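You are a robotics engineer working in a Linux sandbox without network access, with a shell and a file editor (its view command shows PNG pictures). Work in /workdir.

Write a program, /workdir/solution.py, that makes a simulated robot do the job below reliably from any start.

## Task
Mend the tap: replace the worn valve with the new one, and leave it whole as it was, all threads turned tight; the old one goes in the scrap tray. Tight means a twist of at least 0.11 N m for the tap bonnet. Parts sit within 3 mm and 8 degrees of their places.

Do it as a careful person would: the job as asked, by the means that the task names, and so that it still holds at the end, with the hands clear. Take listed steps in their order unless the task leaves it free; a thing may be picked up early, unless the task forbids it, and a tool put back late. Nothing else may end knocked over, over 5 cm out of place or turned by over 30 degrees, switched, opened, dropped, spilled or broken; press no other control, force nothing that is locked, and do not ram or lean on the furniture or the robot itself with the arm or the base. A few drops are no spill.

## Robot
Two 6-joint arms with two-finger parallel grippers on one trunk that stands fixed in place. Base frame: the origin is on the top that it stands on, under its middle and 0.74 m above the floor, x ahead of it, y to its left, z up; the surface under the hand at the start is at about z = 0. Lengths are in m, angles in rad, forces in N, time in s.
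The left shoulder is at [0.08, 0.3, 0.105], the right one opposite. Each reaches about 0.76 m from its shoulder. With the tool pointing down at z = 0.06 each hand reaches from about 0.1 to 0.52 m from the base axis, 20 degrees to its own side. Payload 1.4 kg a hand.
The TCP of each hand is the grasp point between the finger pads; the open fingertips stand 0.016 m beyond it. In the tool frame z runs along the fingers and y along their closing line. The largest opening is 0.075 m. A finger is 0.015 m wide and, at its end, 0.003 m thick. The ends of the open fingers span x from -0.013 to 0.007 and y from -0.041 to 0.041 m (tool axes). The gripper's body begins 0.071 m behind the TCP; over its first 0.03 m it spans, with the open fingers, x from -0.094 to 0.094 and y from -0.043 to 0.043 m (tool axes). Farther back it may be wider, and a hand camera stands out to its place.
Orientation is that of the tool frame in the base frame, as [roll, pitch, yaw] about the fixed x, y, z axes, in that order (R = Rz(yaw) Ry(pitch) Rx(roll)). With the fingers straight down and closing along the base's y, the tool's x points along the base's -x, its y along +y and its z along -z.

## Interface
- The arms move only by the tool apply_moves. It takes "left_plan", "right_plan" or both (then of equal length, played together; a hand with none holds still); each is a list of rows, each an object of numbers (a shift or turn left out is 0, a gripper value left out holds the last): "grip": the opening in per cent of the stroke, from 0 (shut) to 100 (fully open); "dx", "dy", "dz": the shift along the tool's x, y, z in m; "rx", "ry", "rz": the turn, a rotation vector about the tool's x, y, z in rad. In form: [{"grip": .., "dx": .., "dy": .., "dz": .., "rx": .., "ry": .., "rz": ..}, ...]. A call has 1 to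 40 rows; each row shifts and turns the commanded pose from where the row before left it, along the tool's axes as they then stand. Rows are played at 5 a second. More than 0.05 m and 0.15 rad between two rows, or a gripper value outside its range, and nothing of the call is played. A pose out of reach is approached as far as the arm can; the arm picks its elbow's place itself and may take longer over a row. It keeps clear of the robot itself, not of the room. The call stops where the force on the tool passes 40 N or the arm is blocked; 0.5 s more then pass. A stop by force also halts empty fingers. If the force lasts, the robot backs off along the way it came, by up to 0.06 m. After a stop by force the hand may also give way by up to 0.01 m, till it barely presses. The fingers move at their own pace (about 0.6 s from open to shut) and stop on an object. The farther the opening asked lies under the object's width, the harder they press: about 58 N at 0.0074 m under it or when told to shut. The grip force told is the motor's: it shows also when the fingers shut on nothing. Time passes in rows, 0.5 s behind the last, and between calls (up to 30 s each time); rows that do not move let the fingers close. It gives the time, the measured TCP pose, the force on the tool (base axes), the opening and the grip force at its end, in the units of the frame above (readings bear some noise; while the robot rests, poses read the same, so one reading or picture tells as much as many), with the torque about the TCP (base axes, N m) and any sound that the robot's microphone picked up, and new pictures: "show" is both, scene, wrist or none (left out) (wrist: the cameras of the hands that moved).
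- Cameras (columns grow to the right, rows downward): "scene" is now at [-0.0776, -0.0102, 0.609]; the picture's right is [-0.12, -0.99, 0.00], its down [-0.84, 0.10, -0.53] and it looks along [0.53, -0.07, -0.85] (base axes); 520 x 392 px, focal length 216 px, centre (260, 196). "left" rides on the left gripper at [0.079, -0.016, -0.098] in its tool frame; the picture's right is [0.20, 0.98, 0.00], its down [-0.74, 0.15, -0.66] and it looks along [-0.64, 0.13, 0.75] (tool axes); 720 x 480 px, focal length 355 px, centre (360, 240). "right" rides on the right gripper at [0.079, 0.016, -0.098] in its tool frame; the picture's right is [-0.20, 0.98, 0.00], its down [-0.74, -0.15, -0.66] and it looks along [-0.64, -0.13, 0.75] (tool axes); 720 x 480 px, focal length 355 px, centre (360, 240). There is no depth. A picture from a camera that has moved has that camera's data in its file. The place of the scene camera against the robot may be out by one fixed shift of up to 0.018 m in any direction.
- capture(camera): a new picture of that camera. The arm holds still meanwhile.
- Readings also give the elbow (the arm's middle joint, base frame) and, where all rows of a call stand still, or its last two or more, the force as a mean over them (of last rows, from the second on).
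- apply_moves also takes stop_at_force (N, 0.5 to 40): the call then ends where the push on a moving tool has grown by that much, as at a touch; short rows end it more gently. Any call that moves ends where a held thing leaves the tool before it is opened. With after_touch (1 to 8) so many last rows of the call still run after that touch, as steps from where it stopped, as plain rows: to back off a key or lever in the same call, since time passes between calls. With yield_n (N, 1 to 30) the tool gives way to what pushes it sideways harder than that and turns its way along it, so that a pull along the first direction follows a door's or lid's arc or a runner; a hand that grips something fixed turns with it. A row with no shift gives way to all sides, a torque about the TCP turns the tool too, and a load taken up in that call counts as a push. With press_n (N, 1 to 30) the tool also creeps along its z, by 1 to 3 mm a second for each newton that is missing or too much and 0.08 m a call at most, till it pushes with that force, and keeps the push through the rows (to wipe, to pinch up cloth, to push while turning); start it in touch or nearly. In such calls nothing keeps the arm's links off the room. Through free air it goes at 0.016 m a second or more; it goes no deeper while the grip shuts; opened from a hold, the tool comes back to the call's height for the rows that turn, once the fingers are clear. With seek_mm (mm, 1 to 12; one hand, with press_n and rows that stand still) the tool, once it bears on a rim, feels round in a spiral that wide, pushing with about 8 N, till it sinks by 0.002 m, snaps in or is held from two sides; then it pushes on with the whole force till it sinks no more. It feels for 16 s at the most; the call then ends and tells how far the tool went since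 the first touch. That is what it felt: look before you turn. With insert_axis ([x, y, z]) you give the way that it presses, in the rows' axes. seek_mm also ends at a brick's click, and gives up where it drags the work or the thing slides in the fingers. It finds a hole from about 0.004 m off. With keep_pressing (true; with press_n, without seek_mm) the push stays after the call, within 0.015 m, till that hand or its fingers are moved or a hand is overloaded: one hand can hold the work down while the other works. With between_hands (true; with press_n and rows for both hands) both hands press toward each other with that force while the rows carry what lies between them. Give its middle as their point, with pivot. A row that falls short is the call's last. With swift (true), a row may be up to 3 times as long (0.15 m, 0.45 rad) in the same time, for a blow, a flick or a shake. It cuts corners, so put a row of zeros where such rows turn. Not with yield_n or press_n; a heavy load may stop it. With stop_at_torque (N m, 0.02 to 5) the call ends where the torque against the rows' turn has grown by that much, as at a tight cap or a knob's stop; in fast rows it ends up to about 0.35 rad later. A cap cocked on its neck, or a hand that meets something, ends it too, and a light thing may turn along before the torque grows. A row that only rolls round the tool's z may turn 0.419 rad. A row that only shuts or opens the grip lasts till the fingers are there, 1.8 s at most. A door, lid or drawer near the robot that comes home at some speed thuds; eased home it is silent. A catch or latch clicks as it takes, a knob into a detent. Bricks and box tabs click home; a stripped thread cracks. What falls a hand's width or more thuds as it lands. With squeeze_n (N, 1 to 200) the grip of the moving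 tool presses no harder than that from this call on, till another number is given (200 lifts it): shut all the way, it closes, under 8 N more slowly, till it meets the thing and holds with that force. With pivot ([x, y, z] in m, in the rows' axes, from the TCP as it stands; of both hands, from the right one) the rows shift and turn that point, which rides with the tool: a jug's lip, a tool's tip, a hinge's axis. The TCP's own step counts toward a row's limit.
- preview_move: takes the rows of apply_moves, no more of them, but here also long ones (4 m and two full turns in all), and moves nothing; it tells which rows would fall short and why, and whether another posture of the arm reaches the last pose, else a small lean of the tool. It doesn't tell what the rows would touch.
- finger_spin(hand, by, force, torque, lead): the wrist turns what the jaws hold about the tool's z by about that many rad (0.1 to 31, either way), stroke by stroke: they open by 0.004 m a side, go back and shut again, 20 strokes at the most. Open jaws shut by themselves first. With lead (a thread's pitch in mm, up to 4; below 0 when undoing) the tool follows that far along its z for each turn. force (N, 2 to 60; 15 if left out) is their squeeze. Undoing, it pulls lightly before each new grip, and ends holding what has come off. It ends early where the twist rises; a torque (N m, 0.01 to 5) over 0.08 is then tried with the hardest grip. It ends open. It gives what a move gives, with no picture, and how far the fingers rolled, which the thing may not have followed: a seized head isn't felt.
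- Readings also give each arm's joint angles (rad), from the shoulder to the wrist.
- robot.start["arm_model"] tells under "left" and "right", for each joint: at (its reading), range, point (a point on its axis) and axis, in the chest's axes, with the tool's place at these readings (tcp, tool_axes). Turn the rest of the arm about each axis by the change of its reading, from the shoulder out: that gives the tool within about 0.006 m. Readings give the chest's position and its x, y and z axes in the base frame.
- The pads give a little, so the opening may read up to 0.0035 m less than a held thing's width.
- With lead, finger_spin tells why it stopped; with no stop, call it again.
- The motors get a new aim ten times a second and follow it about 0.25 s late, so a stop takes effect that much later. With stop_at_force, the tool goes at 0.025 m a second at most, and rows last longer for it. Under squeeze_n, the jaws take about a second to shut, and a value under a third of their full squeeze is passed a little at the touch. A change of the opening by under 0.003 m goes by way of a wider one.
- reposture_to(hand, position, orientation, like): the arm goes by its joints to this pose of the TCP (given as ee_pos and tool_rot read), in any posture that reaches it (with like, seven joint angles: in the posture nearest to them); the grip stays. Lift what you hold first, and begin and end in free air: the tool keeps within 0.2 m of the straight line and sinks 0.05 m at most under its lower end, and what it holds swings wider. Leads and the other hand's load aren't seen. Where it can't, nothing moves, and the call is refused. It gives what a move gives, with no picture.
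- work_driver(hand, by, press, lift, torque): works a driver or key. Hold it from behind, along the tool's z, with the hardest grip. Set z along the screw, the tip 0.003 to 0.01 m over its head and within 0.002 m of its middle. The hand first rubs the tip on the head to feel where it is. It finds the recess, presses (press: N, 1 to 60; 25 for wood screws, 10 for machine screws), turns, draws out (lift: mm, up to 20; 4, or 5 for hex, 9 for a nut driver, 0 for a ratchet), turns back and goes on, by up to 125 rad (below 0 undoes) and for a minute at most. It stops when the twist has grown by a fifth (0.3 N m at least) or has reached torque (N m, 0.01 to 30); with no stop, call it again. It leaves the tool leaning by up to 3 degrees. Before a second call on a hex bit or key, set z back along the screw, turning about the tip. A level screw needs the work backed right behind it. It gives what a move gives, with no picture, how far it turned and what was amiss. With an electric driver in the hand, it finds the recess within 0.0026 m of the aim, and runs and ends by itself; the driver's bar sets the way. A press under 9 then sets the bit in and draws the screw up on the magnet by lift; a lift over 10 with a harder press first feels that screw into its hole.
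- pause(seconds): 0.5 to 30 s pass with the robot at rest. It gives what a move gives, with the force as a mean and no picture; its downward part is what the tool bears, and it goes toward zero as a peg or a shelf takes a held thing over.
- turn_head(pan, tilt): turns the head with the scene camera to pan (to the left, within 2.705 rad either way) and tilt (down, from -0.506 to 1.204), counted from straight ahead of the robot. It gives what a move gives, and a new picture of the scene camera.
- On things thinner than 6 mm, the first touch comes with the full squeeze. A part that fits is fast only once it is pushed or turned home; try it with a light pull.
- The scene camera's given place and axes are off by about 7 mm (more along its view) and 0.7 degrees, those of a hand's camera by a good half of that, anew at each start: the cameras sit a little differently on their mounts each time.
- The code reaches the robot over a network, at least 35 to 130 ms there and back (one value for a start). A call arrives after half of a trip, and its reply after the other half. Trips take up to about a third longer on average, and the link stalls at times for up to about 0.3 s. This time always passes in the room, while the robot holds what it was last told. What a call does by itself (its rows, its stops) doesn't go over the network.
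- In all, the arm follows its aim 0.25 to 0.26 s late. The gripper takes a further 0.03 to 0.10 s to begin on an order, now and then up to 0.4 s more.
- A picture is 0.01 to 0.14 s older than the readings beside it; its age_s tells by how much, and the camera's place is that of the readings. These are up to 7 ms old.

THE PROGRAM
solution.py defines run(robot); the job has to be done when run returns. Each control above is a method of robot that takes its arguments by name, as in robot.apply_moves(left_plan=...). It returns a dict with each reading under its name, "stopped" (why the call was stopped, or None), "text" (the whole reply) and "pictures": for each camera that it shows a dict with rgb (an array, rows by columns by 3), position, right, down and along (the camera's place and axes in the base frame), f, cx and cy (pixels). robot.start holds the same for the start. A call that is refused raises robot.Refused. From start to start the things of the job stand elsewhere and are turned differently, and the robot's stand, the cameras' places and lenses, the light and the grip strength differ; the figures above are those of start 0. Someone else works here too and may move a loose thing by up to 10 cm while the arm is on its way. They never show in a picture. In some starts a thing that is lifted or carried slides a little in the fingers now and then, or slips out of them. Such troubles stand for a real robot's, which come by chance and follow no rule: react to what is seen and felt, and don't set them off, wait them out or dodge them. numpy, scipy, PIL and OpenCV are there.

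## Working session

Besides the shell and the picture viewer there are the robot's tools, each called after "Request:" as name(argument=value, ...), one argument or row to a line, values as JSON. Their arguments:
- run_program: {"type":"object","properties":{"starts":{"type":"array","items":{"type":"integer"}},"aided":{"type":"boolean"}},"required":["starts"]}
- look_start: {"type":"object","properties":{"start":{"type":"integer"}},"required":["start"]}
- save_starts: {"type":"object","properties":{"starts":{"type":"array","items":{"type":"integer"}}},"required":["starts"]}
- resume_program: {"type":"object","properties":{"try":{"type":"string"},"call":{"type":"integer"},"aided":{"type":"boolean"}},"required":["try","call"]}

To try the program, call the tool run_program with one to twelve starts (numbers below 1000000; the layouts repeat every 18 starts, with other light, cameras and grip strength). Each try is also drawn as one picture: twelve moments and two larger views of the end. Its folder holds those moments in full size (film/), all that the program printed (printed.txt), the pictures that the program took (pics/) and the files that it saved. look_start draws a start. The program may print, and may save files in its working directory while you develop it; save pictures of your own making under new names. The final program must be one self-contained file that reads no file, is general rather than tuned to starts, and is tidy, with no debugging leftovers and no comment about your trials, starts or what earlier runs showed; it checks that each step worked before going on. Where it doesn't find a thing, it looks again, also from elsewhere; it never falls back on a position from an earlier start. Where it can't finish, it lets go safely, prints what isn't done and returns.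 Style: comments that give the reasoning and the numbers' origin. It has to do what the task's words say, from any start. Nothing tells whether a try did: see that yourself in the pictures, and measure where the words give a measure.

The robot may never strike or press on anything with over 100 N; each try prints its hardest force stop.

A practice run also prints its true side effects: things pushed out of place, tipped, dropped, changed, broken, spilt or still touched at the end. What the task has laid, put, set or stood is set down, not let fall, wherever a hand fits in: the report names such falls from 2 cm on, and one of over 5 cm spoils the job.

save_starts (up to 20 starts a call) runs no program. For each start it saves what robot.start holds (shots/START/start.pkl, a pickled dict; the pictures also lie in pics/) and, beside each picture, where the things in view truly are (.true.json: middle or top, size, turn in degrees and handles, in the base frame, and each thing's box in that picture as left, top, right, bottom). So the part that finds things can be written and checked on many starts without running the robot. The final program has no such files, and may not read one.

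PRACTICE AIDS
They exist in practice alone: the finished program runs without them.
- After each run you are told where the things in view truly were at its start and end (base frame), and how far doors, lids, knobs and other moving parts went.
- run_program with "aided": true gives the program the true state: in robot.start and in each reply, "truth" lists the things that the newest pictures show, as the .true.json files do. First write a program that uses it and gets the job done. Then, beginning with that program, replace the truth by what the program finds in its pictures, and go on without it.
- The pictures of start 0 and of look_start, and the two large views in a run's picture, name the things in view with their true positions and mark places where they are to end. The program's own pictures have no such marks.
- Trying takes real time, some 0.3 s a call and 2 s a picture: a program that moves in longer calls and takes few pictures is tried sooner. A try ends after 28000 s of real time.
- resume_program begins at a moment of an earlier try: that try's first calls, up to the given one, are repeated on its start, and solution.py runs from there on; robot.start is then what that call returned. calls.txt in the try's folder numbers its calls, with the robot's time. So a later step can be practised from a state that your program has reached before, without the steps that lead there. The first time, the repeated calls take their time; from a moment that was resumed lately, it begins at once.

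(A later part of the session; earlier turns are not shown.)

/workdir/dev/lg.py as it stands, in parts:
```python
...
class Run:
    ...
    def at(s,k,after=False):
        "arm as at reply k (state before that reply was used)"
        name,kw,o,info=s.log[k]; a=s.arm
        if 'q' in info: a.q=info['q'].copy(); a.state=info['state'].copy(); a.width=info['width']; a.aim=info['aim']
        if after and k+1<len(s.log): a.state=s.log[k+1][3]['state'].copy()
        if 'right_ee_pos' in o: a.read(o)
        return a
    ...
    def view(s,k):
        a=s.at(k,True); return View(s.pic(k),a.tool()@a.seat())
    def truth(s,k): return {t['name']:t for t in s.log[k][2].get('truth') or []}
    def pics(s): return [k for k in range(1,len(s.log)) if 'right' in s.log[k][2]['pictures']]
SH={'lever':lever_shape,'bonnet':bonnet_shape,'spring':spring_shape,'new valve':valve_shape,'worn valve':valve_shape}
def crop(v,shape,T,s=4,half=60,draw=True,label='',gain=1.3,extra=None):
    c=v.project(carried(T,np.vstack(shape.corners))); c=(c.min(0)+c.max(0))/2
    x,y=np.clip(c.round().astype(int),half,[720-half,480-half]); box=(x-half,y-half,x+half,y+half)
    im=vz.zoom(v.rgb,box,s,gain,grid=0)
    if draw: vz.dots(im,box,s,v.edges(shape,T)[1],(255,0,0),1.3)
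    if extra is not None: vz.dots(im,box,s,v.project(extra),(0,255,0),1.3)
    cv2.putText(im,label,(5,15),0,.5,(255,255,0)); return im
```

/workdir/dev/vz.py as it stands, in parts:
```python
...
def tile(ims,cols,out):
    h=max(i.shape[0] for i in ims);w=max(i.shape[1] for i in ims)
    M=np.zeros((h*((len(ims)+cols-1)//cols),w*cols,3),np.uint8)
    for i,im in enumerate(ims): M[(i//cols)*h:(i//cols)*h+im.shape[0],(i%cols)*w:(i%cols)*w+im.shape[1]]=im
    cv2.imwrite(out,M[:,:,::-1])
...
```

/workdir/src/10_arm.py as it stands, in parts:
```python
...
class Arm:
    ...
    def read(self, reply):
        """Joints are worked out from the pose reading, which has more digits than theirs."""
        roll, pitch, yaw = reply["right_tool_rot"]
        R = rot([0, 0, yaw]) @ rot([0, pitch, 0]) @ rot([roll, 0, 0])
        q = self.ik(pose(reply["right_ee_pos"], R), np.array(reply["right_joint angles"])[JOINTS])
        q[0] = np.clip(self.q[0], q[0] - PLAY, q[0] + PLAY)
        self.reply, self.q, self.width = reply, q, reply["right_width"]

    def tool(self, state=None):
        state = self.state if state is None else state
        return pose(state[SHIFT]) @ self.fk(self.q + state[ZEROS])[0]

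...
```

```bash
cd /workdir; cat src/70_job.py; cat dev/tail.py dev/mk.sh dev/show.sh dev/lg.py; ls dev runs
```

```text
# ---------------------------------------------------------------- the job

PITCH = 2 * MM  # of the bonnet's right-hand thread


class Job:
    def __init__(self, robot):
        self.robot, self.arm = robot, Arm(robot)
        self.worn = Part("worn valve", valve_shape(), 73, 95.5, 7.8, 43, 35, 0.9)
        self.valve = Part("new valve", valve_shape(), 73, 95.5, 7.8, 43, 35, 0.0)
        self.spring = Part("spring", spring_shape(), 89, 120, 13.3, 26, 35, 0.0)
        self.bonnet = Part("bonnet", bonnet_shape(), 84, 95.5, 36.4, 20, 40, 0.0)
        self.lever = Part("lever", lever_shape(), 111.5, 125.5, 28.2, 19, 40, -1.0)
        self.tray = Thing("scrap tray", tray_shape())
        stack = [self.worn, self.spring, self.bonnet, self.lever]
        self.eyes = Eyes(self.arm, stack, stack + [self.valve, self.tray])
        self.eyes.see_fingers(self.eyes.aimed(View(robot.start["pictures"]["right"], None)), search=True)
        self.bench = Bench(robot.turn_head(pan=-0.45, tilt=1.1)["pictures"]["scene"])
        self.hand = Hand(self.arm, self.eyes, self.bench)

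    def over_tap(self, turn=0.0, height=CRUISE, pitch=0.0):
        p = self.eyes.tap()[:3, 3]
        return tool_at(p + UP * height, self.arm.bearing(p) + turn, pitch)

    def find_tap(self):
        arm, eyes, hand = self.arm, self.eyes, self.hand
        middle = np.array([-12 * MM, 0, 0])  # of the lever's blue patch, from the tap's axis
        for spot in self.bench.levers(arm.points[0])[:3]:
            arm.state[TAP] = (spot - middle)[:2]
            # The arm may still be 15 mm out, so this first look is from higher up.
            hand.travel(self.over_tap(height=0.19), STROKE, 0.19)
            view = eyes.snap()
            eyes.see_fingers(view)
            blue = [view.on_level(blob, 0.126).mean(0) for blob in view.blobs(view.blue(), 600)]
            blue = min(blue, key=lambda p: np.linalg.norm(p - spot), default=spot)
            arm.state[TAP] = (blue - middle)[:2]
            if eyes.see_tap(eyes.aimed(view), reach=30):
                break
        else:
            raise Trouble("the tap was not found")
        for turn in (-1.5, -0.7, 1.5, 0.7):
            hand.travel(self.over_tap(turn))
            view = eyes.snap()
            eyes.see_fingers(view)
            eyes.see_tap(view) or eyes.see_tap(view, reach=12)
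            if self.valve.place is None:
                eyes.find(view, self.valve, self.bench)
        shift = eyes.tap()[:3, 3] + middle - spot
        self.bench.view.camera[:2, 3] += shift[:2]
        self.bench.leaflet[:2, 3] += shift[:2]
        eyes.see_tray(self.bench.view, self.tray)

    def search(self, part):
        arm, eyes, hand = self.arm, self.eyes, self.hand
        for x, y, turn in ((0.17, -0.17, 0.6), (0.24, -0.08, 0.0), (0.18, -0.2, -1.5), (0.15, -0.2, 1.7),
                           (0.14, -0.26, 0.0), (0.28, -0.16, -0.7)):
            hand.travel(tool_at([x, y, CRUISE], arm.bearing([x, y]) + turn), STROKE)
            if eyes.find(eyes.look(), part, self.bench):
                return
        raise Trouble(f"the {part.name} was not found")

    def take_hold(self, part, turn):
        """Grip the tap's top part where it sits."""
        arm, eyes, hand = self.arm, self.eyes, self.hand
        yaw = 0.0 if part is self.lever else arm.bearing(eyes.tap()[:3, 3]) + turn

        def goal():
            return raised(eyes.tap(), part.seat) @ hand.grasp(part, yaw)
        hand.travel(goal(), max(part.width + 16 * MM, 40 * MM))
        arm.move(raised(goal(), 10 * MM), pace=10 * MM)
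        eyes.look()
        arm.move(goal(), pace=4 * MM)
        arm.trim(goal())
        if not hand.close_on(part, raised(eyes.tap(), part.seat)):
            raise Trouble(f"the {part.name} could not be gripped")
        eyes.stack.remove(part)
        eyes.untouched = min(eyes.untouched, len(eyes.stack))

    def lift_off(self, part):
        arm = self.arm
        arm.move(raised(arm.tool(), part.entry - part.seat + 3 * MM), pace=3 * MM, free=False)
        self.hand.travel(arm.tool())
        self.eyes.look()
        if not self.hand.holds(part):
            raise Trouble(f"the {part.name} did not come off")

    def screw_path(self, T, angle, pace=0.14):
        """Poses from T round the tap's axis, rising with the thread."""
        axis, n = self.eyes.tap(), int(abs(angle) / pace) + 1
        return [axis @ upright(UP * PITCH * a / (2 * np.pi), a) @ inv(axis) @ T
                for a in angle * np.arange(1, n + 1) / n]

    def undo_bonnet(self):
        arm, eyes, hand, part = self.arm, self.eyes, self.hand, self.bonnet
        self.take_hold(part, -1.8)
        for stroke in range(9):
            arm.follow(self.screw_path(arm.tool(), 3.6), free=False)
            if stroke >= 4:
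                T = arm.tool()
                arm.move(raised(T, 6 * MM), pace=2 * MM, free=False)
                if arm.tool()[2, 3] - T[2, 3] > 4 * MM:
                    return
            arm.relax()
            arm.grip(part.width + 14 * MM)
            place = raised(eyes.tap(), part.seat + PITCH * (stroke + 1) * 3.6 / (2 * np.pi))
            T = place @ hand.grasp(part, arm.bearing(place[:3, 3]) - 1.8)
            hand.travel(T, height=0)
            arm.trim(T)
            if not hand.close_on(part, place):
                break
        raise Trouble("the bonnet did not come undone")

    def parking(self, part):
        """A tool pose that stands the held part on free bench, near the tap and away from other parts."""
        arm, eyes = self.arm, self.eyes
        spots = grid(np.arange(0.1, 0.4, 0.01), np.arange(-0.33, 0.05, 0.01), [0.0])
        reach = np.linalg.norm((spots - arm.points[0])[:, :2], axis=1)
        cost = np.linalg.norm(spots - eyes.tap()[:3, 3] - [0.015, 0, 0], axis=1)
        good = (self.bench.free(spots) > 0.03) & (reach > 0.17) & (reach < 0.38) & (cost > 0.1)
        for thing in eyes.things:
            if thing.place is not None:
                good &= np.linalg.norm(spots - thing.place[:3, 3], axis=1) > 0.085
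        for spot in spots[good][np.argsort(cost[good])][:60:2]:
            T = self.stand(part, spot, 12 * MM)
            if T is not None:
                return T
        raise Trouble(f"there is no room to set the {part.name} down")

    def stand(self, part, spot, least=4 * MM):
        """The best tool pose for standing the held part on a spot."""
        poses = [upright(spot, yaw) @ inv(part.in_hand) for yaw in np.arange(0, 2 * np.pi, 0.3)]
        options = [(0.5 * abs(wrap(yaw_of(T) - self.arm.bearing(spot))), T) for T in poses]
        return self.hand.choose(options, part.width + 20 * MM, least=least)

    def set_down(self, part, T):
        arm, eyes, hand = self.arm, self.eyes, self.hand
        hand.travel(T)
        arm.move(raised(T, 8 * MM), pace=15 * MM)
        eyes.look()
        hand.lower(T, 5 * MM)
        part.place, part.cov = arm.tool() @ part.in_hand, spread(2, 2, 0.02, 0.05)
        part.place = upright(part.place[:3, 3], np.arctan2(part.place[1, 0], part.place[0, 0]))
        hand.let_go(part.width + 20 * MM)
        arm.move(raised(arm.tool(), 25 * MM), pace=8 * MM)
        eyes.see(eyes.look(), part, 6)

    def pick_up(self, part):
        arm, eyes, hand = self.arm, self.eyes, self.hand
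        opening = max(part.width + 20 * MM, 36 * MM)
        for _ in range(4):
            if part.place is None:
                self.search(part)
            yaws = [0.0] if part is self.lever else np.arange(0, 2 * np.pi, 0.2)
            options = []
            for yaw, pitch in grid(yaws, [0, -0.25, 0.25]):
                T = part.place @ hand.grasp(part, yaw, pitch)
                turn = abs(wrap(yaw_of(T) - arm.bearing(T[:3, 3])))
                options.append((0.5 * turn + 6 * abs(pitch) - 3 * hand.in_sight(raised(T, 0.02), part, part.place), T))
            T = hand.choose(options, opening, part)
            if T is None:
                raise Trouble(f"the {part.name} is out of reach")
            grasp = inv(part.place) @ T
            hand.travel(T, opening)
            for height, reach in ((75 * MM, 12), (30 * MM, 4), (0, 0)):
                arm.move(raised(part.place @ grasp, height), pace=12 * MM)
                view = eyes.look()
                if not eyes.see(view, part, reach):
                    eyes.find(view, part, self.bench)
                    break
            else:
                arm.trim(part.place @ grasp)
                if hand.close_on(part, part.place):
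                    arm.move(raised(arm.tool(), 20 * MM), pace=8 * MM)
                    eyes.look()
                    return
                arm.grip(opening)
        raise Trouble(f"the {part.name} could not be picked up")

    def enter(self, part, turn):
        """Lead the held part's foot 4 mm into its place. Gives the tool's pose for when it is seated."""
        arm, eyes, hand = self.arm, self.eyes, self.hand
        yaw = 0.0
        if part is not self.lever:
            yaw = arm.bearing(eyes.tap()[:3, 3]) + turn - yaw_of(inv(part.in_hand))

        def goal(over=0.0, aside=np.zeros(3)):
            return eyes.tap() @ upright(aside + UP * (part.entry + over), yaw) @ inv(part.in_hand)
        hand.travel(goal())
        eyes.look()
        arm.move(goal(3 * MM), pace=4 * MM)
        for attempt in range(10):
            eyes.look()
            angle = 2.4 * attempt
            aside = 0.6 * MM * np.sqrt(max(attempt - 1, 0)) * np.array([np.cos(angle), np.sin(angle), 0])
            arm.trim(goal(2 * MM, aside), 0.35 * MM, part.in_hand[:3, 3])
            arm.dip(arm.tool()[2, 3] - goal(-2 * MM)[2, 3])
            if hand.lower(goal(0, aside), 5 * MM) < -3 * MM:
                return goal(part.seat - part.entry)
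            eyes.look()
            arm.move(goal(4 * MM), pace=3 * MM)
        raise Trouble(f"the {part.name} does not go into its place")

    def fit_on(self, part):
        T = self.enter(part, 0.0)
        rest = self.hand.lower(T, 5 * MM)
        if part is self.lever:
            for beyond in (10, 15, 20):
                rest = self.hand.lower(T, beyond * MM)
                if rest < 0.7 * MM:
                    break
        self.eyes.look()
        self.hand.let_go(max(part.width + 16 * MM, 40 * MM))
        self.eyes.stack.append(part)
        self.hand.travel(self.arm.tool())
        self.eyes.look()

    def screw_on(self):
        arm, eyes, hand, part = self.arm, self.eyes, self.hand, self.bonnet
        T = self.enter(part, 1.8)
        hand.lower(raised(T, 6 * MM), 5 * MM)
        eyes.look()
        for stroke in range(8):
            start = arm.tool()
            path = self.screw_path(raised(start, -3 * MM), -3.6, 0.14 if stroke < 4 else 0.075)
            chunk = 9 if stroke < 4 else 2
            for k in range(0, len(path), chunk):
                arm.follow(path[k:k + chunk], free=False)
                tight = arm.reply["right_ft_torque"][2] > 0.3
                if tight:
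                    break
            place = raised(eyes.tap(), (arm.tool() @ part.in_hand)[2, 3])
            hand.let_go(part.width + 14 * MM)
            if tight:
                break
            T = place @ hand.grasp(part, arm.bearing(place[:3, 3]) + 1.8)
            hand.travel(T, height=0)
            arm.trim(T)
            hand.close_on(part, place)
        eyes.stack.append(part)
        hand.travel(arm.tool())
        eyes.look()

    def mend(self):
        self.find_tap()
        if self.valve.place is None:
            self.search(self.valve)
        self.take_hold(self.lever, 0)
        self.lift_off(self.lever)
        self.set_down(self.lever, self.parking(self.lever))
        self.undo_bonnet()
        self.lift_off(self.bonnet)
        self.set_down(self.bonnet, self.parking(self.bonnet))
        self.take_hold(self.spring, 0)
        self.lift_off(self.spring)
        self.set_down(self.spring, self.parking(self.spring))
        self.take_hold(self.worn, 0)
        self.lift_off(self.worn)
        self.set_down(self.worn, self.stand(self.worn, self.tray.place[:3, 3] + UP * 4 * MM))
        self.pick_up(self.valve)
        self.fit_on(self.valve)
        self.pick_up(self.spring)
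        self.fit_on(self.spring)
        self.pick_up(self.bonnet)
        self.screw_on()
        self.pick_up(self.lever)
        self.fit_on(self.lever)


def run(robot):
    try:
        Job(robot).mend()
    except Trouble as trouble:
        print("Not done:", trouble)


# ======================= dev tail =======================
import pickle as _pk, traceback as _tb, sys as _sys, functools as _ft, time as _time
np.set_printoptions(precision=1, suppress=True, linewidth=220)
LOG=[]; TXT=[]; NCALL=[0]; JOB=[None]; CHK={}
def say(*a): TXT.append(f'[{NCALL[0]}] '+' '.join(str(x) for x in a))
class Spy:
    def __init__(s,r): s._r=r; s.start=r.start; s.Refused=r.Refused; s.truth={}
    def __getstate__(s): return {}
    def __getattr__(s,name):
        if name.startswith('_'): raise AttributeError(name)
        f=getattr(s._r,name)
        def call(**kw):
            o=f(**kw); NCALL[0]+=1
            if o.get('truth'): s.truth={t['name']:t for t in o['truth']}
            rec={k:v for k,v in o.items() if k not in('pictures',)}
            rec['pictures']={c:{k:(cv2.imencode('.png',np.asarray(v))[1].tobytes() if k=='rgb' else v) for k,v in p.items()} for c,p in (o.get('pictures') or {}).items()}
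            j=JOB[0]; stk=[]; fr=_sys._getframe(1)
            while fr is not None and fr.f_code.co_name!='run':
                if fr.f_code.co_name not in('w','<genexpr>'): stk.append(fr.f_code.co_name)
                fr=fr.f_back
            info={'stack':stk[::-1]}
            if j is not None and hasattr(j,'eyes'):
                e=j.eyes; info.update(state=j.arm.state.copy(),q=j.arm.q.copy(),aim=j.arm.aim.copy(),width=j.arm.width,held=e.held and (e.held.name,e.held.in_hand.copy()),
                    places={t.name:t.place.copy() for t in e.things if t.place is not None},parts=[p.name for p in e.stack])
            LOG.append((name,kw,rec,info))
            extra=[l for l in o.get('text','').split('\n') if not l.startswith(('time_s','left_','right_','chest','head pan','right joints allow'))]
            if name!='preview_move' and name!='capture' and (o.get('stopped') or any(extra)): say('  !',name,'>'.join(stk[::-1][1:]),'|',o.get('stopped'),'|',' '.join(extra)[:300])
            return o
        return call
def _wrap(cls,name,before=None,after=None):
    f=getattr(cls,name)
    @_ft.wraps(f)
    def w(s,*a,**k):
        if before: before(s,*a,**k)
        r=f(s,*a,**k)
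        if after: after(s,r,*a,**k)
        return r
    setattr(cls,name,w)
def _nm(a): return ' '.join(x.name for x in a if isinstance(x,Thing))
LAST=[None]
def _fit(s,r,*a,**k): LAST[0]=r
_wrap(View,'fit',after=_fit)
def _cal(s,r,v,shape,place,*a,**k):
    d,_,sh=LAST[0]
    if place==s.tap: d=gap(pose(UP*.1),nudged(np.eye(4),d)@pose(UP*.1))
    say('   cal','tap' if place==s.tap else 'fing',int(r),f'{sh:.2f}',d*1000)
_wrap(Eyes,'calibrate',after=_cal)
def _see(s,r,v,p,*a,**k): say('   see',p.name,int(r),f'{LAST[0][2]:.2f}',LAST[0][0]*1000,None if p.place is None else p.place[:3,3]*1000,'tint',None if p.place is None else round(float(v.tint(p.shape,p.place)),2))
_wrap(Eyes,'see',after=_see)
_wrap(Eyes,'find',after=lambda s,r,v,p,*a,**k: say('   find',p.name,int(r),None if p.place is None else p.place[:3,3]*1000))
_N=[0]
_wrap(Arm,'trim',before=lambda *a,**k:_N.__setitem__(0,NCALL[0]),after=lambda s,r,T,w=0,tip=(0,0,0): say('   trim',NCALL[0]-_N[0],(carried(s.tool(),tip)-carried(T,tip))*1000,gap(T,s.tool())[3:]*1000))
def _foot(j): 
    p=j.eyes.held; return ((j.arm.tool()@p.in_hand)[:3,3]-j.eyes.tap()[:3,3]-UP*p.entry)*1000
_wrap(Arm,'dip',after=lambda s,r,*a: say('   dip',_foot(JOB[0])))
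_wrap(Eyes,'see_held',after=lambda s,r,v: say('   held',int(r),f'{LAST[0][2]:.2f}',s.held.in_hand[:3,3]*1000,s.held.in_hand[:2,2]*1000))
_wrap(Hand,'lower',after=lambda s,r,T,*a,**k: say('   lower',gap(T,s.arm.tool())*1000,s.arm.reply['right_ft_force']))
_wrap(Hand,'close_on',after=lambda s,r,p,*a,**k: say('   close',p.name,r,s.arm.width,r and p.in_hand[:3,3]*1000))
def _step(name):
    def before(s,*a,**k):
        say(name,_nm(a),'t=%.0f'%s.arm.reply['time_s'])
        if _sys._getframe(2).f_code.co_name=='mend': CHK[NCALL[0]]=(name,_nm(a),_pk.dumps(_state(s)))
    return before
def _state(j):
    a=j.arm; e=j.eyes
    return dict(arm={k:v for k,v in a.__dict__.items() if k not in('robot','reply')},stack=[p.name for p in e.stack],untouched=e.untouched,held=e.held and e.held.name,
        things={t.name:{k:v for k,v in t.__dict__.items() if k in('place','cov','in_hand')} for t in e.things})
for _n,_f in list(vars(Job).items()):
    if callable(_f) and _n not in('__init__','mend','over_tap','screw_path','stand'): _wrap(Job,_n,before=_step(_n))
_wrap(Job,'__init__',before=lambda s,*a: JOB.__setitem__(0,s))
_run=run
def run(robot):
    spy=Spy(robot); t0=_time.process_time()
    try: _run(spy)
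    except Exception:
        say(_tb.format_exc()); print(_tb.format_exc()[-600:])
    finally:
        say('cpu',round(_time.process_time()-t0),'pics',sum(len(l[2]['pictures']) for l in LOG))
        st={k:v for k,v in robot.start.items()}
        _pk.dump(dict(start=st,log=LOG,chk=CHK),open('log.pkl','wb')); open('log.txt','w').write('\n'.join(TXT)+'\n')
#!/bin/bash
cd /workdir; cat src/*.py dev/tail.py "$@" > solution.py; python3 -c "import solution" && echo ok
#!/bin/bash
# show.sh run [from to]
f=$(ls -d /workdir/runs/$1*| head -1)/log.txt
grep -v "cal tap 1\|cal fing 1" $f | awk -F'[][]' -v a=${2:-0} -v b=${3:-9999} '$2>=a && $2<=b' | cut -c1-${W:-170}
import sys,glob,pickle,time,json,os
sys.path.insert(0,'/workdir/dev')
exec(''.join(open(f).read() for f in sorted(glob.glob('/workdir/src/*.py'))))
import vz
np.set_printoptions(precision=1, suppress=True, linewidth=220)
class R: pass
class Run:
    def __init__(s,name):
        s.dir=glob.glob(f'/workdir/runs/{name}*')[0]; d=pickle.load(open(s.dir+'/log.pkl','rb')); s.start,s.log,s.chk=d['start'],[None]+d['log'],d['chk']
        r=R(); r.start=s.start; s.arm=Arm(r)
    def at(s,k,after=False):
        "arm as at reply k (state before that reply was used)"
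        name,kw,o,info=s.log[k]; a=s.arm
        if 'q' in info: a.q=info['q'].copy(); a.state=info['state'].copy(); a.width=info['width']; a.aim=info['aim']
        if after and k+1<len(s.log): a.state=s.log[k+1][3]['state'].copy()
        if 'right_ee_pos' in o: a.read(o)
        return a
    def pic(s,k,cam='right'):
        p=dict(s.log[k][2]['pictures'][cam]); p['rgb']=cv2.imdecode(np.frombuffer(p['rgb'],np.uint8),-1); return p
    def view(s,k):
        a=s.at(k,True); return View(s.pic(k),a.tool()@a.seat())
    def truth(s,k): return {t['name']:t for t in s.log[k][2].get('truth') or []}
    def pics(s): return [k for k in range(1,len(s.log)) if 'right' in s.log[k][2]['pictures']]
SH={'lever':lever_shape,'bonnet':bonnet_shape,'spring':spring_shape,'new valve':valve_shape,'worn valve':valve_shape}
def crop(v,shape,T,s=4,half=60,draw=True,label='',gain=1.3,extra=None):
    c=v.project(carried(T,np.vstack(shape.corners))); c=(c.min(0)+c.max(0))/2
    x,y=np.clip(c.round().astype(int),half,[720-half,480-half]); box=(x-half,y-half,x+half,y+half)
    im=vz.zoom(v.rgb,box,s,gain,grid=0)
    if draw: vz.dots(im,box,s,v.edges(shape,T)[1],(255,0,0),1.3)
    if extra is not None: vz.dots(im,box,s,v.project(extra),(0,255,0),1.3)
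    cv2.putText(im,label,(5,15),0,.5,(255,255,0)); return im
dev:
V.pkl
am0.py
ba.py
e1.py
e2.py
e3.py
e4.py
e5.py
e6.py
e7.py
e8.py
fing.py
fing2.py
finger.pkl
geo.py
kfit.py
kfit2.py
kfit3.py
kfit4.py
kin.py
lg.py
lib0.py
lib1.py
mk.sh
mont.py
off1.py
off2.py
show.sh
tail.py
vz.py
x1.py

runs:
002_start0
003_start0
004_start0
005_start0
006_start0
007_start0
008_start0
008_start1
008_start11
008_start2
008_start3
008_start4
009_start1
009_start3
010_start0
011_start0
012_start0
013_start2
014_start0
014_start1
```

```bash
cd /workdir; ls runs/014_start1 runs/014_start1/film; dev/show.sh 014_start1 | grep -v "  see \|close\|trim" | head -150
```

```text
runs/014_start1:
calls.txt
film
film.png
log.pkl
log.txt
pics
printed.txt
solution.py

runs/014_start1/film:
00_0s.png
01_23s.png
02_42s.png
03_73s.png
04_105s.png
05_131s.png
06_166s.png
07_197s.png
08_246s.png
09_308s.png
10_362s.png
11_425s.png
[1] find_tap  t=0
[5]    find new valve 0 None
[7]    find new valve 0 None
[9]    find new valve 1 [221.8   6.1  -0.4]
[11] take_hold lever t=20
[16] lift_off lever t=28
[17]   ! apply_moves lift_off>move>follow>play | None | heard: pop
[19]    held 1 0.82 [-0.7 -0.  19.4] [-10.8   0.6]
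[19] parking lever t=31
[20] set_down lever t=31
[23]    held 1 0.73 [-0.4  0.  18.9] [-18.8   0.5]
[24]    lower [-0.8  1.4  0.7  3.8 -0.5  7.1] [1.9, 1.9, 7.3]
[28]    cal tap 0 0.49 [-0.5 -0.   1.1 -0.7  1.1 -0.8]
[28] undo_bonnet  t=42
[28] take_hold bonnet t=42
[61] lift_off bonnet t=140
[64]    held 1 0.69 [-0.8  0.1 20.2] [-26.5   1.7]
[64] parking bonnet t=143
[65] set_down bonnet t=143
[68]    held 1 0.63 [-0.8  0.1 20. ] [-23.    3.1]
[69]    lower [-1.   1.   1.  -1.7 -2.6 -0.5] [0.3, 0.7, 8.2]
[73] take_hold spring t=155
[78] lift_off spring t=163
[81]    held 1 0.47 [-2.7 -0.1 26.2] [23.4  1.6]
[81] parking spring t=167
[82] set_down spring t=167
[85]    held 1 0.61 [-3.3 -0.1 27.2] [29.9  3.9]
[86]    lower [-0.4  0.4 -1.2  1.5 -3.6 -3.8] [-1.1, -0.3, 3.8]
[90] take_hold worn valve t=178
[95] lift_off worn valve t=186
[98]    held 1 0.55 [-2.8 -0.2 43.7] [28.8 -3.6]
[99] set_down worn valve t=189
[102]    held 1 0.53 [-2.9 -0.4 43.9] [26.5 -2.7]
[103]    lower [ 0.5 -0.5  0.2 -1.1 -2.1 -6.2] [1.6, -0.2, 6.7]
[107] pick_up new valve t=200
[119]    held 1 0.55 [-0.5 -0.5 41.3] [ 5.7 -9.1]
[119] fit_on new valve t=214
[119] enter new valve t=214
[121]    held 1 0.56 [-0.1 -0.5 40.5] [10.  -4.8]
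[123]    held 1 0.53 [ 0.2 -0.4 40. ] [20.5 -3.9]
[127]    dip [-0.7  0.2 -2. ]
[128]    lower [ 0.7  0.4 -5.3  3.9  1.7 -2.6] [1.9, 0.1, 0.8]
[129]    lower [ 0.5  0.3  0.2  5.4 -9.6 -0.1] [2.0, 1.1, 4.9]
[130]    held 1 0.71 [-0.2 -0.4 39.5] [30.7 -3.9]
[134] pick_up spring t=232
[145]    held 0 0.43 [-3.6  0.  22.8] [11.5  2.3]
[145] fit_on spring t=243
[145] enter spring t=243
[147]    held 1 0.63 [-3.8 -0.1 22.6] [-2.6  0.8]
[149]    held 1 0.69 [-3.5 -0.2 22.8] [-17.1   0.8]
[152]    dip [ 0.1 -0.4 -1.9]
[153]    lower [ 0.3 -0.2 -4.  -0.4 -2.6 -1.8] [0.9, -0.5, 1.0]
[154]    lower [ -0.4  -0.3   0.2   6.  -12.9  -3.8] [0.2, -0.2, 7.3]
[155]    held 0 0.00 [-3.5 -0.2 22.8] [-17.1   0.8]
[159] pick_up bonnet t=261
[170]    held 1 0.64 [-2.3  0.1 18. ] [-0.8 -4.4]
[170] screw_on  t=271
[170] enter bonnet t=271
[172]    held 1 0.69 [-2.2 -0.1 18. ] [-2.7 -3.2]
[174]    held 1 0.70 [-2.3 -0.2 18.2] [-2.5 -1.4]
[176]    dip [-0.2 -0.4 -3.2]
[177]    lower [ 0.1 -0.4 -5.2 -1.3  4.1  2. ] [1.8, 2.6, 2.3]
[178]    lower [ 0.  -0.5 -0.1  2.8 -1.6  1.5] [1.9, 2.3, 6.7]
[179]    held 1 0.66 [-2.  -0.1 18. ] [-14.1  -3.4]
[249] pick_up lever t=399
[261]    held 1 0.76 [-1.  -0.  16.2] [-1.3 -3.1]
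[261] fit_on lever t=410
[261] enter lever t=410
[263]    held 1 0.82 [-1.1 -0.1 16.3] [-0.1 -3.6]
[265]    held 1 0.82 [-1.1 -0.1 16.4] [ 0.3 -3.6]
[266]    dip [ 0.3 -0.5 -2.7]
[267]    lower [-0.9  0.1 -5.6  1.7  1.2 -0.9] [2.2, 0.4, 0.8]
[268]   ! apply_moves fit_on>lower>move>follow>play | None | heard: snap
[268]    lower [-0.5 -0.  -0.1  3.4 -3.9 -0.8] [2.7, 0.6, 6.0]
[269]    lower [ -0.4  -0.1  -0.6   5.  -10.   -0.5] [2.9, 1.7, 10.5]
[270]    held 1 0.85 [-0.8 -0.1 16.2] [-9.1 -1.5]
[274] cpu 16 pics 54
```

View /workdir/runs/014_start1/film.png

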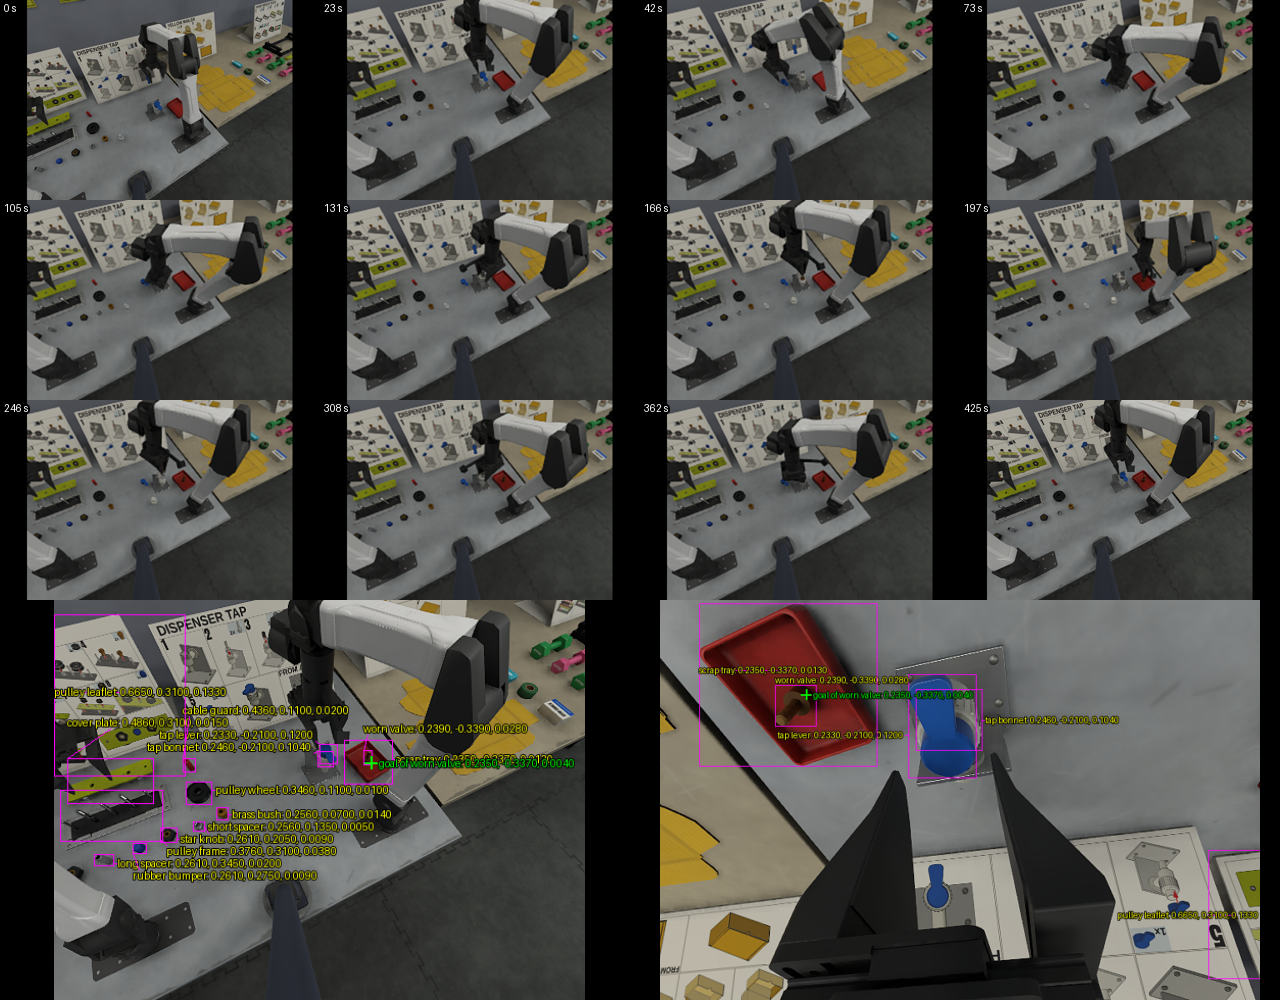

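```bash
cd /workdir; cat dev/vz.py | head -40; cat > /tmp/a.py <<'E'
exec(open('/workdir/dev/lg.py').read())
TN={'lever':'tap lever','bonnet':'tap bonnet','spring':'valve spring','new valve':'new valve','worn valve':'worn valve'}
r=Run('014_start1')
for k in r.pics():
    i=r.log[k][3]; t=r.truth(k)
    print(k,'>'.join(i['stack'][1:3]),i.get('held') and i['held'][0], {n:t[TN[n]].get('middle',t[TN[n]]) for n in ('spring',) if TN[n] in t} if k in (88,89,138,139,140,141,142) else '')
E
python3 /tmp/a.py
```

```text
import numpy as np, json, cv2, pickle
from scipy.spatial.transform import Rotation as Rot
np.set_printoptions(precision=4, suppress=True, linewidth=200)
def load(path):
    j=json.load(open(path[:-4]+'.json')); j['rgb']=cv2.imread(path)[:,:,::-1].copy(); return j
def camRt(j):
    return Rot.from_matrix(np.array([j['right'],j['down'],j['along']]).T).as_matrix(), np.array(j['position'],float)
def proj(R,t,X,f=355.1,cx=360,cy=240):
    Y=(np.asarray(X)-t)@R
    return np.stack([f*Y[...,0]/Y[...,2]+cx,f*Y[...,1]/Y[...,2]+cy],-1)
def zoom(rgb,box,s,gain=1.0,grid=10):
    x0,y0,x1,y1=box
    im=cv2.resize(np.clip(rgb[y0:y1,x0:x1]*gain,0,255).astype(np.uint8),None,fx=s,fy=s,interpolation=cv2.INTER_CUBIC)
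    if grid:
        for x in range(-(-x0//grid)*grid,x1,grid):
            u=int((x-x0+.5)*s); cv2.line(im,(u,0),(u,8),(255,255,0),1)
            if x%(2*grid)==0: cv2.putText(im,str(x),(u-12,20),0,0.4,(255,255,0),1)
            for y in range(-(-y0//grid)*grid,y1,grid): im[int((y-y0+.5)*s),u]=(255,255,0)
        for y in range(-(-y0//grid)*grid,y1,grid):
            v=int((y-y0+.5)*s); cv2.line(im,(0,v),(8,v),(255,255,0),1)
            if y%(2*grid)==0: cv2.putText(im,str(y),(10,v+4),0,0.4,(255,255,0),1)
    return im
def dots(im,box,s,uv,col=(255,0,0),r=1):
    for u,v in np.reshape(uv,(-1,2)):
        if np.isfinite(u) and abs(u)<1e4 and abs(v)<1e4: cv2.circle(im,(int(round((u-box[0]+.5)*s*16-8)),int(round((v-box[1]+.5)*s*16-8))),int(r*16),col,-1,cv2.LINE_AA,4)
def tile(ims,cols,out):
    h=max(i.shape[0] for i in ims);w=max(i.shape[1] for i in ims)
    M=np.zeros((h*((len(ims)+cols-1)//cols),w*cols,3),np.uint8)
    for i,im in enumerate(ims): M[(i//cols)*h:(i//cols)*h+im.shape[0],(i%cols)*w:(i%cols)*w+im.shape[1]]=im
    cv2.imwrite(out,M[:,:,::-1])
def circ(c,r,n=48):
    a=np.linspace(0,2*np.pi,n,endpoint=False); return np.array(c)+r*np.stack([np.cos(a),np.sin(a),0*a],1)
3 find_tap>snap None 
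5 find_tap>snap None 
7 find_tap>snap None 
9 find_tap>snap None 
11 find_tap>snap None 
14 take_hold>look None 
19 lift_off>look lever 
23 set_down>look lever 
28 set_down>look None 
31 undo_bonnet>take_hold None 
64 lift_off>look bonnet 
68 set_down>look bonnet 
73 set_down>look None 
76 take_hold>look None 
81 lift_off>look spring 
85 set_down>look spring 
90 set_down>look None 
93 take_hold>look None 
98 lift_off>look worn valve 
102 set_down>look worn valve 
107 set_down>look None 
111 pick_up>look None 
113 pick_up>look None 
115 pick_up>look None 
119 pick_up>look new valve 
121 fit_on>enter new valve 
123 fit_on>enter new valve 
130 fit_on>look new valve 
134 fit_on>look None 
138 pick_up>look None {'spring': {'name': 'valve spring', 'centre': [0.341, -0.315, 0.011], 'size': [0.014, 0.013, 0.022], 'yaw': -123.0, 'tilt': 0, 'foot_top_z': [0.0, 0.022]}}
140 pick_up>look None {'spring': {'name': 'valve spring', 'centre': [0.341, -0.315, 0.011], 'size': [0.014, 0.013, 0.022], 'yaw': -123.0, 'tilt': 0, 'foot_top_z': [0.0, 0.022]}}
142 pick_up>look None {'spring': {'name': 'valve spring', 'centre': [0.341, -0.315, 0.011], 'size': [0.014, 0.013, 0.022], 'yaw': -123.0, 'tilt': 0, 'foot_top_z': [0.0, 0.022]}}
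145 pick_up>look spring 
147 fit_on>enter spring 
149 fit_on>enter spring 
155 fit_on>look spring 
159 fit_on>look None 
163 pick_up>look None 
165 pick_up>look None 
167 pick_up>look None 
170 pick_up>look bonnet 
172 screw_on>enter bonnet 
174 screw_on>enter bonnet 
179 screw_on>look bonnet 
249 screw_on>look None 
253 pick_up>look None 
255 pick_up>look None 
257 pick_up>look None 
261 pick_up>look lever 
263 fit_on>enter lever 
265 fit_on>enter lever 
270 fit_on>look lever 
274 fit_on>look None 
```

```bash
cd /workdir; cat > /tmp/a.py <<'E'
exec(open('/workdir/dev/lg.py').read())
r=Run('014_start1'); ims=[]
def nxt(k,n):
    i=r.log[k+1][3]
    if i.get('held') and i['held'][0]==n: return r.at(k,True).tool()@i['held'][1]
    return i['places'][n]
for k,n in ((81,'spring'),(90,'spring'),(140,'spring'),(142,'spring'),(147,'spring'),(149,'spring'),(113,'new valve'),(115,'new valve'),(123,'new valve')):
    v=r.view(k); ims.append(crop(v,SH[n](),nxt(k,n),s=4,half=55 if n=='spring' else 55,label=str(k),gain=1.6))
vz.tile(ims,3,'/tmp/o.png')
E
python3 /tmp/a.py
```

```text
(no output)
```

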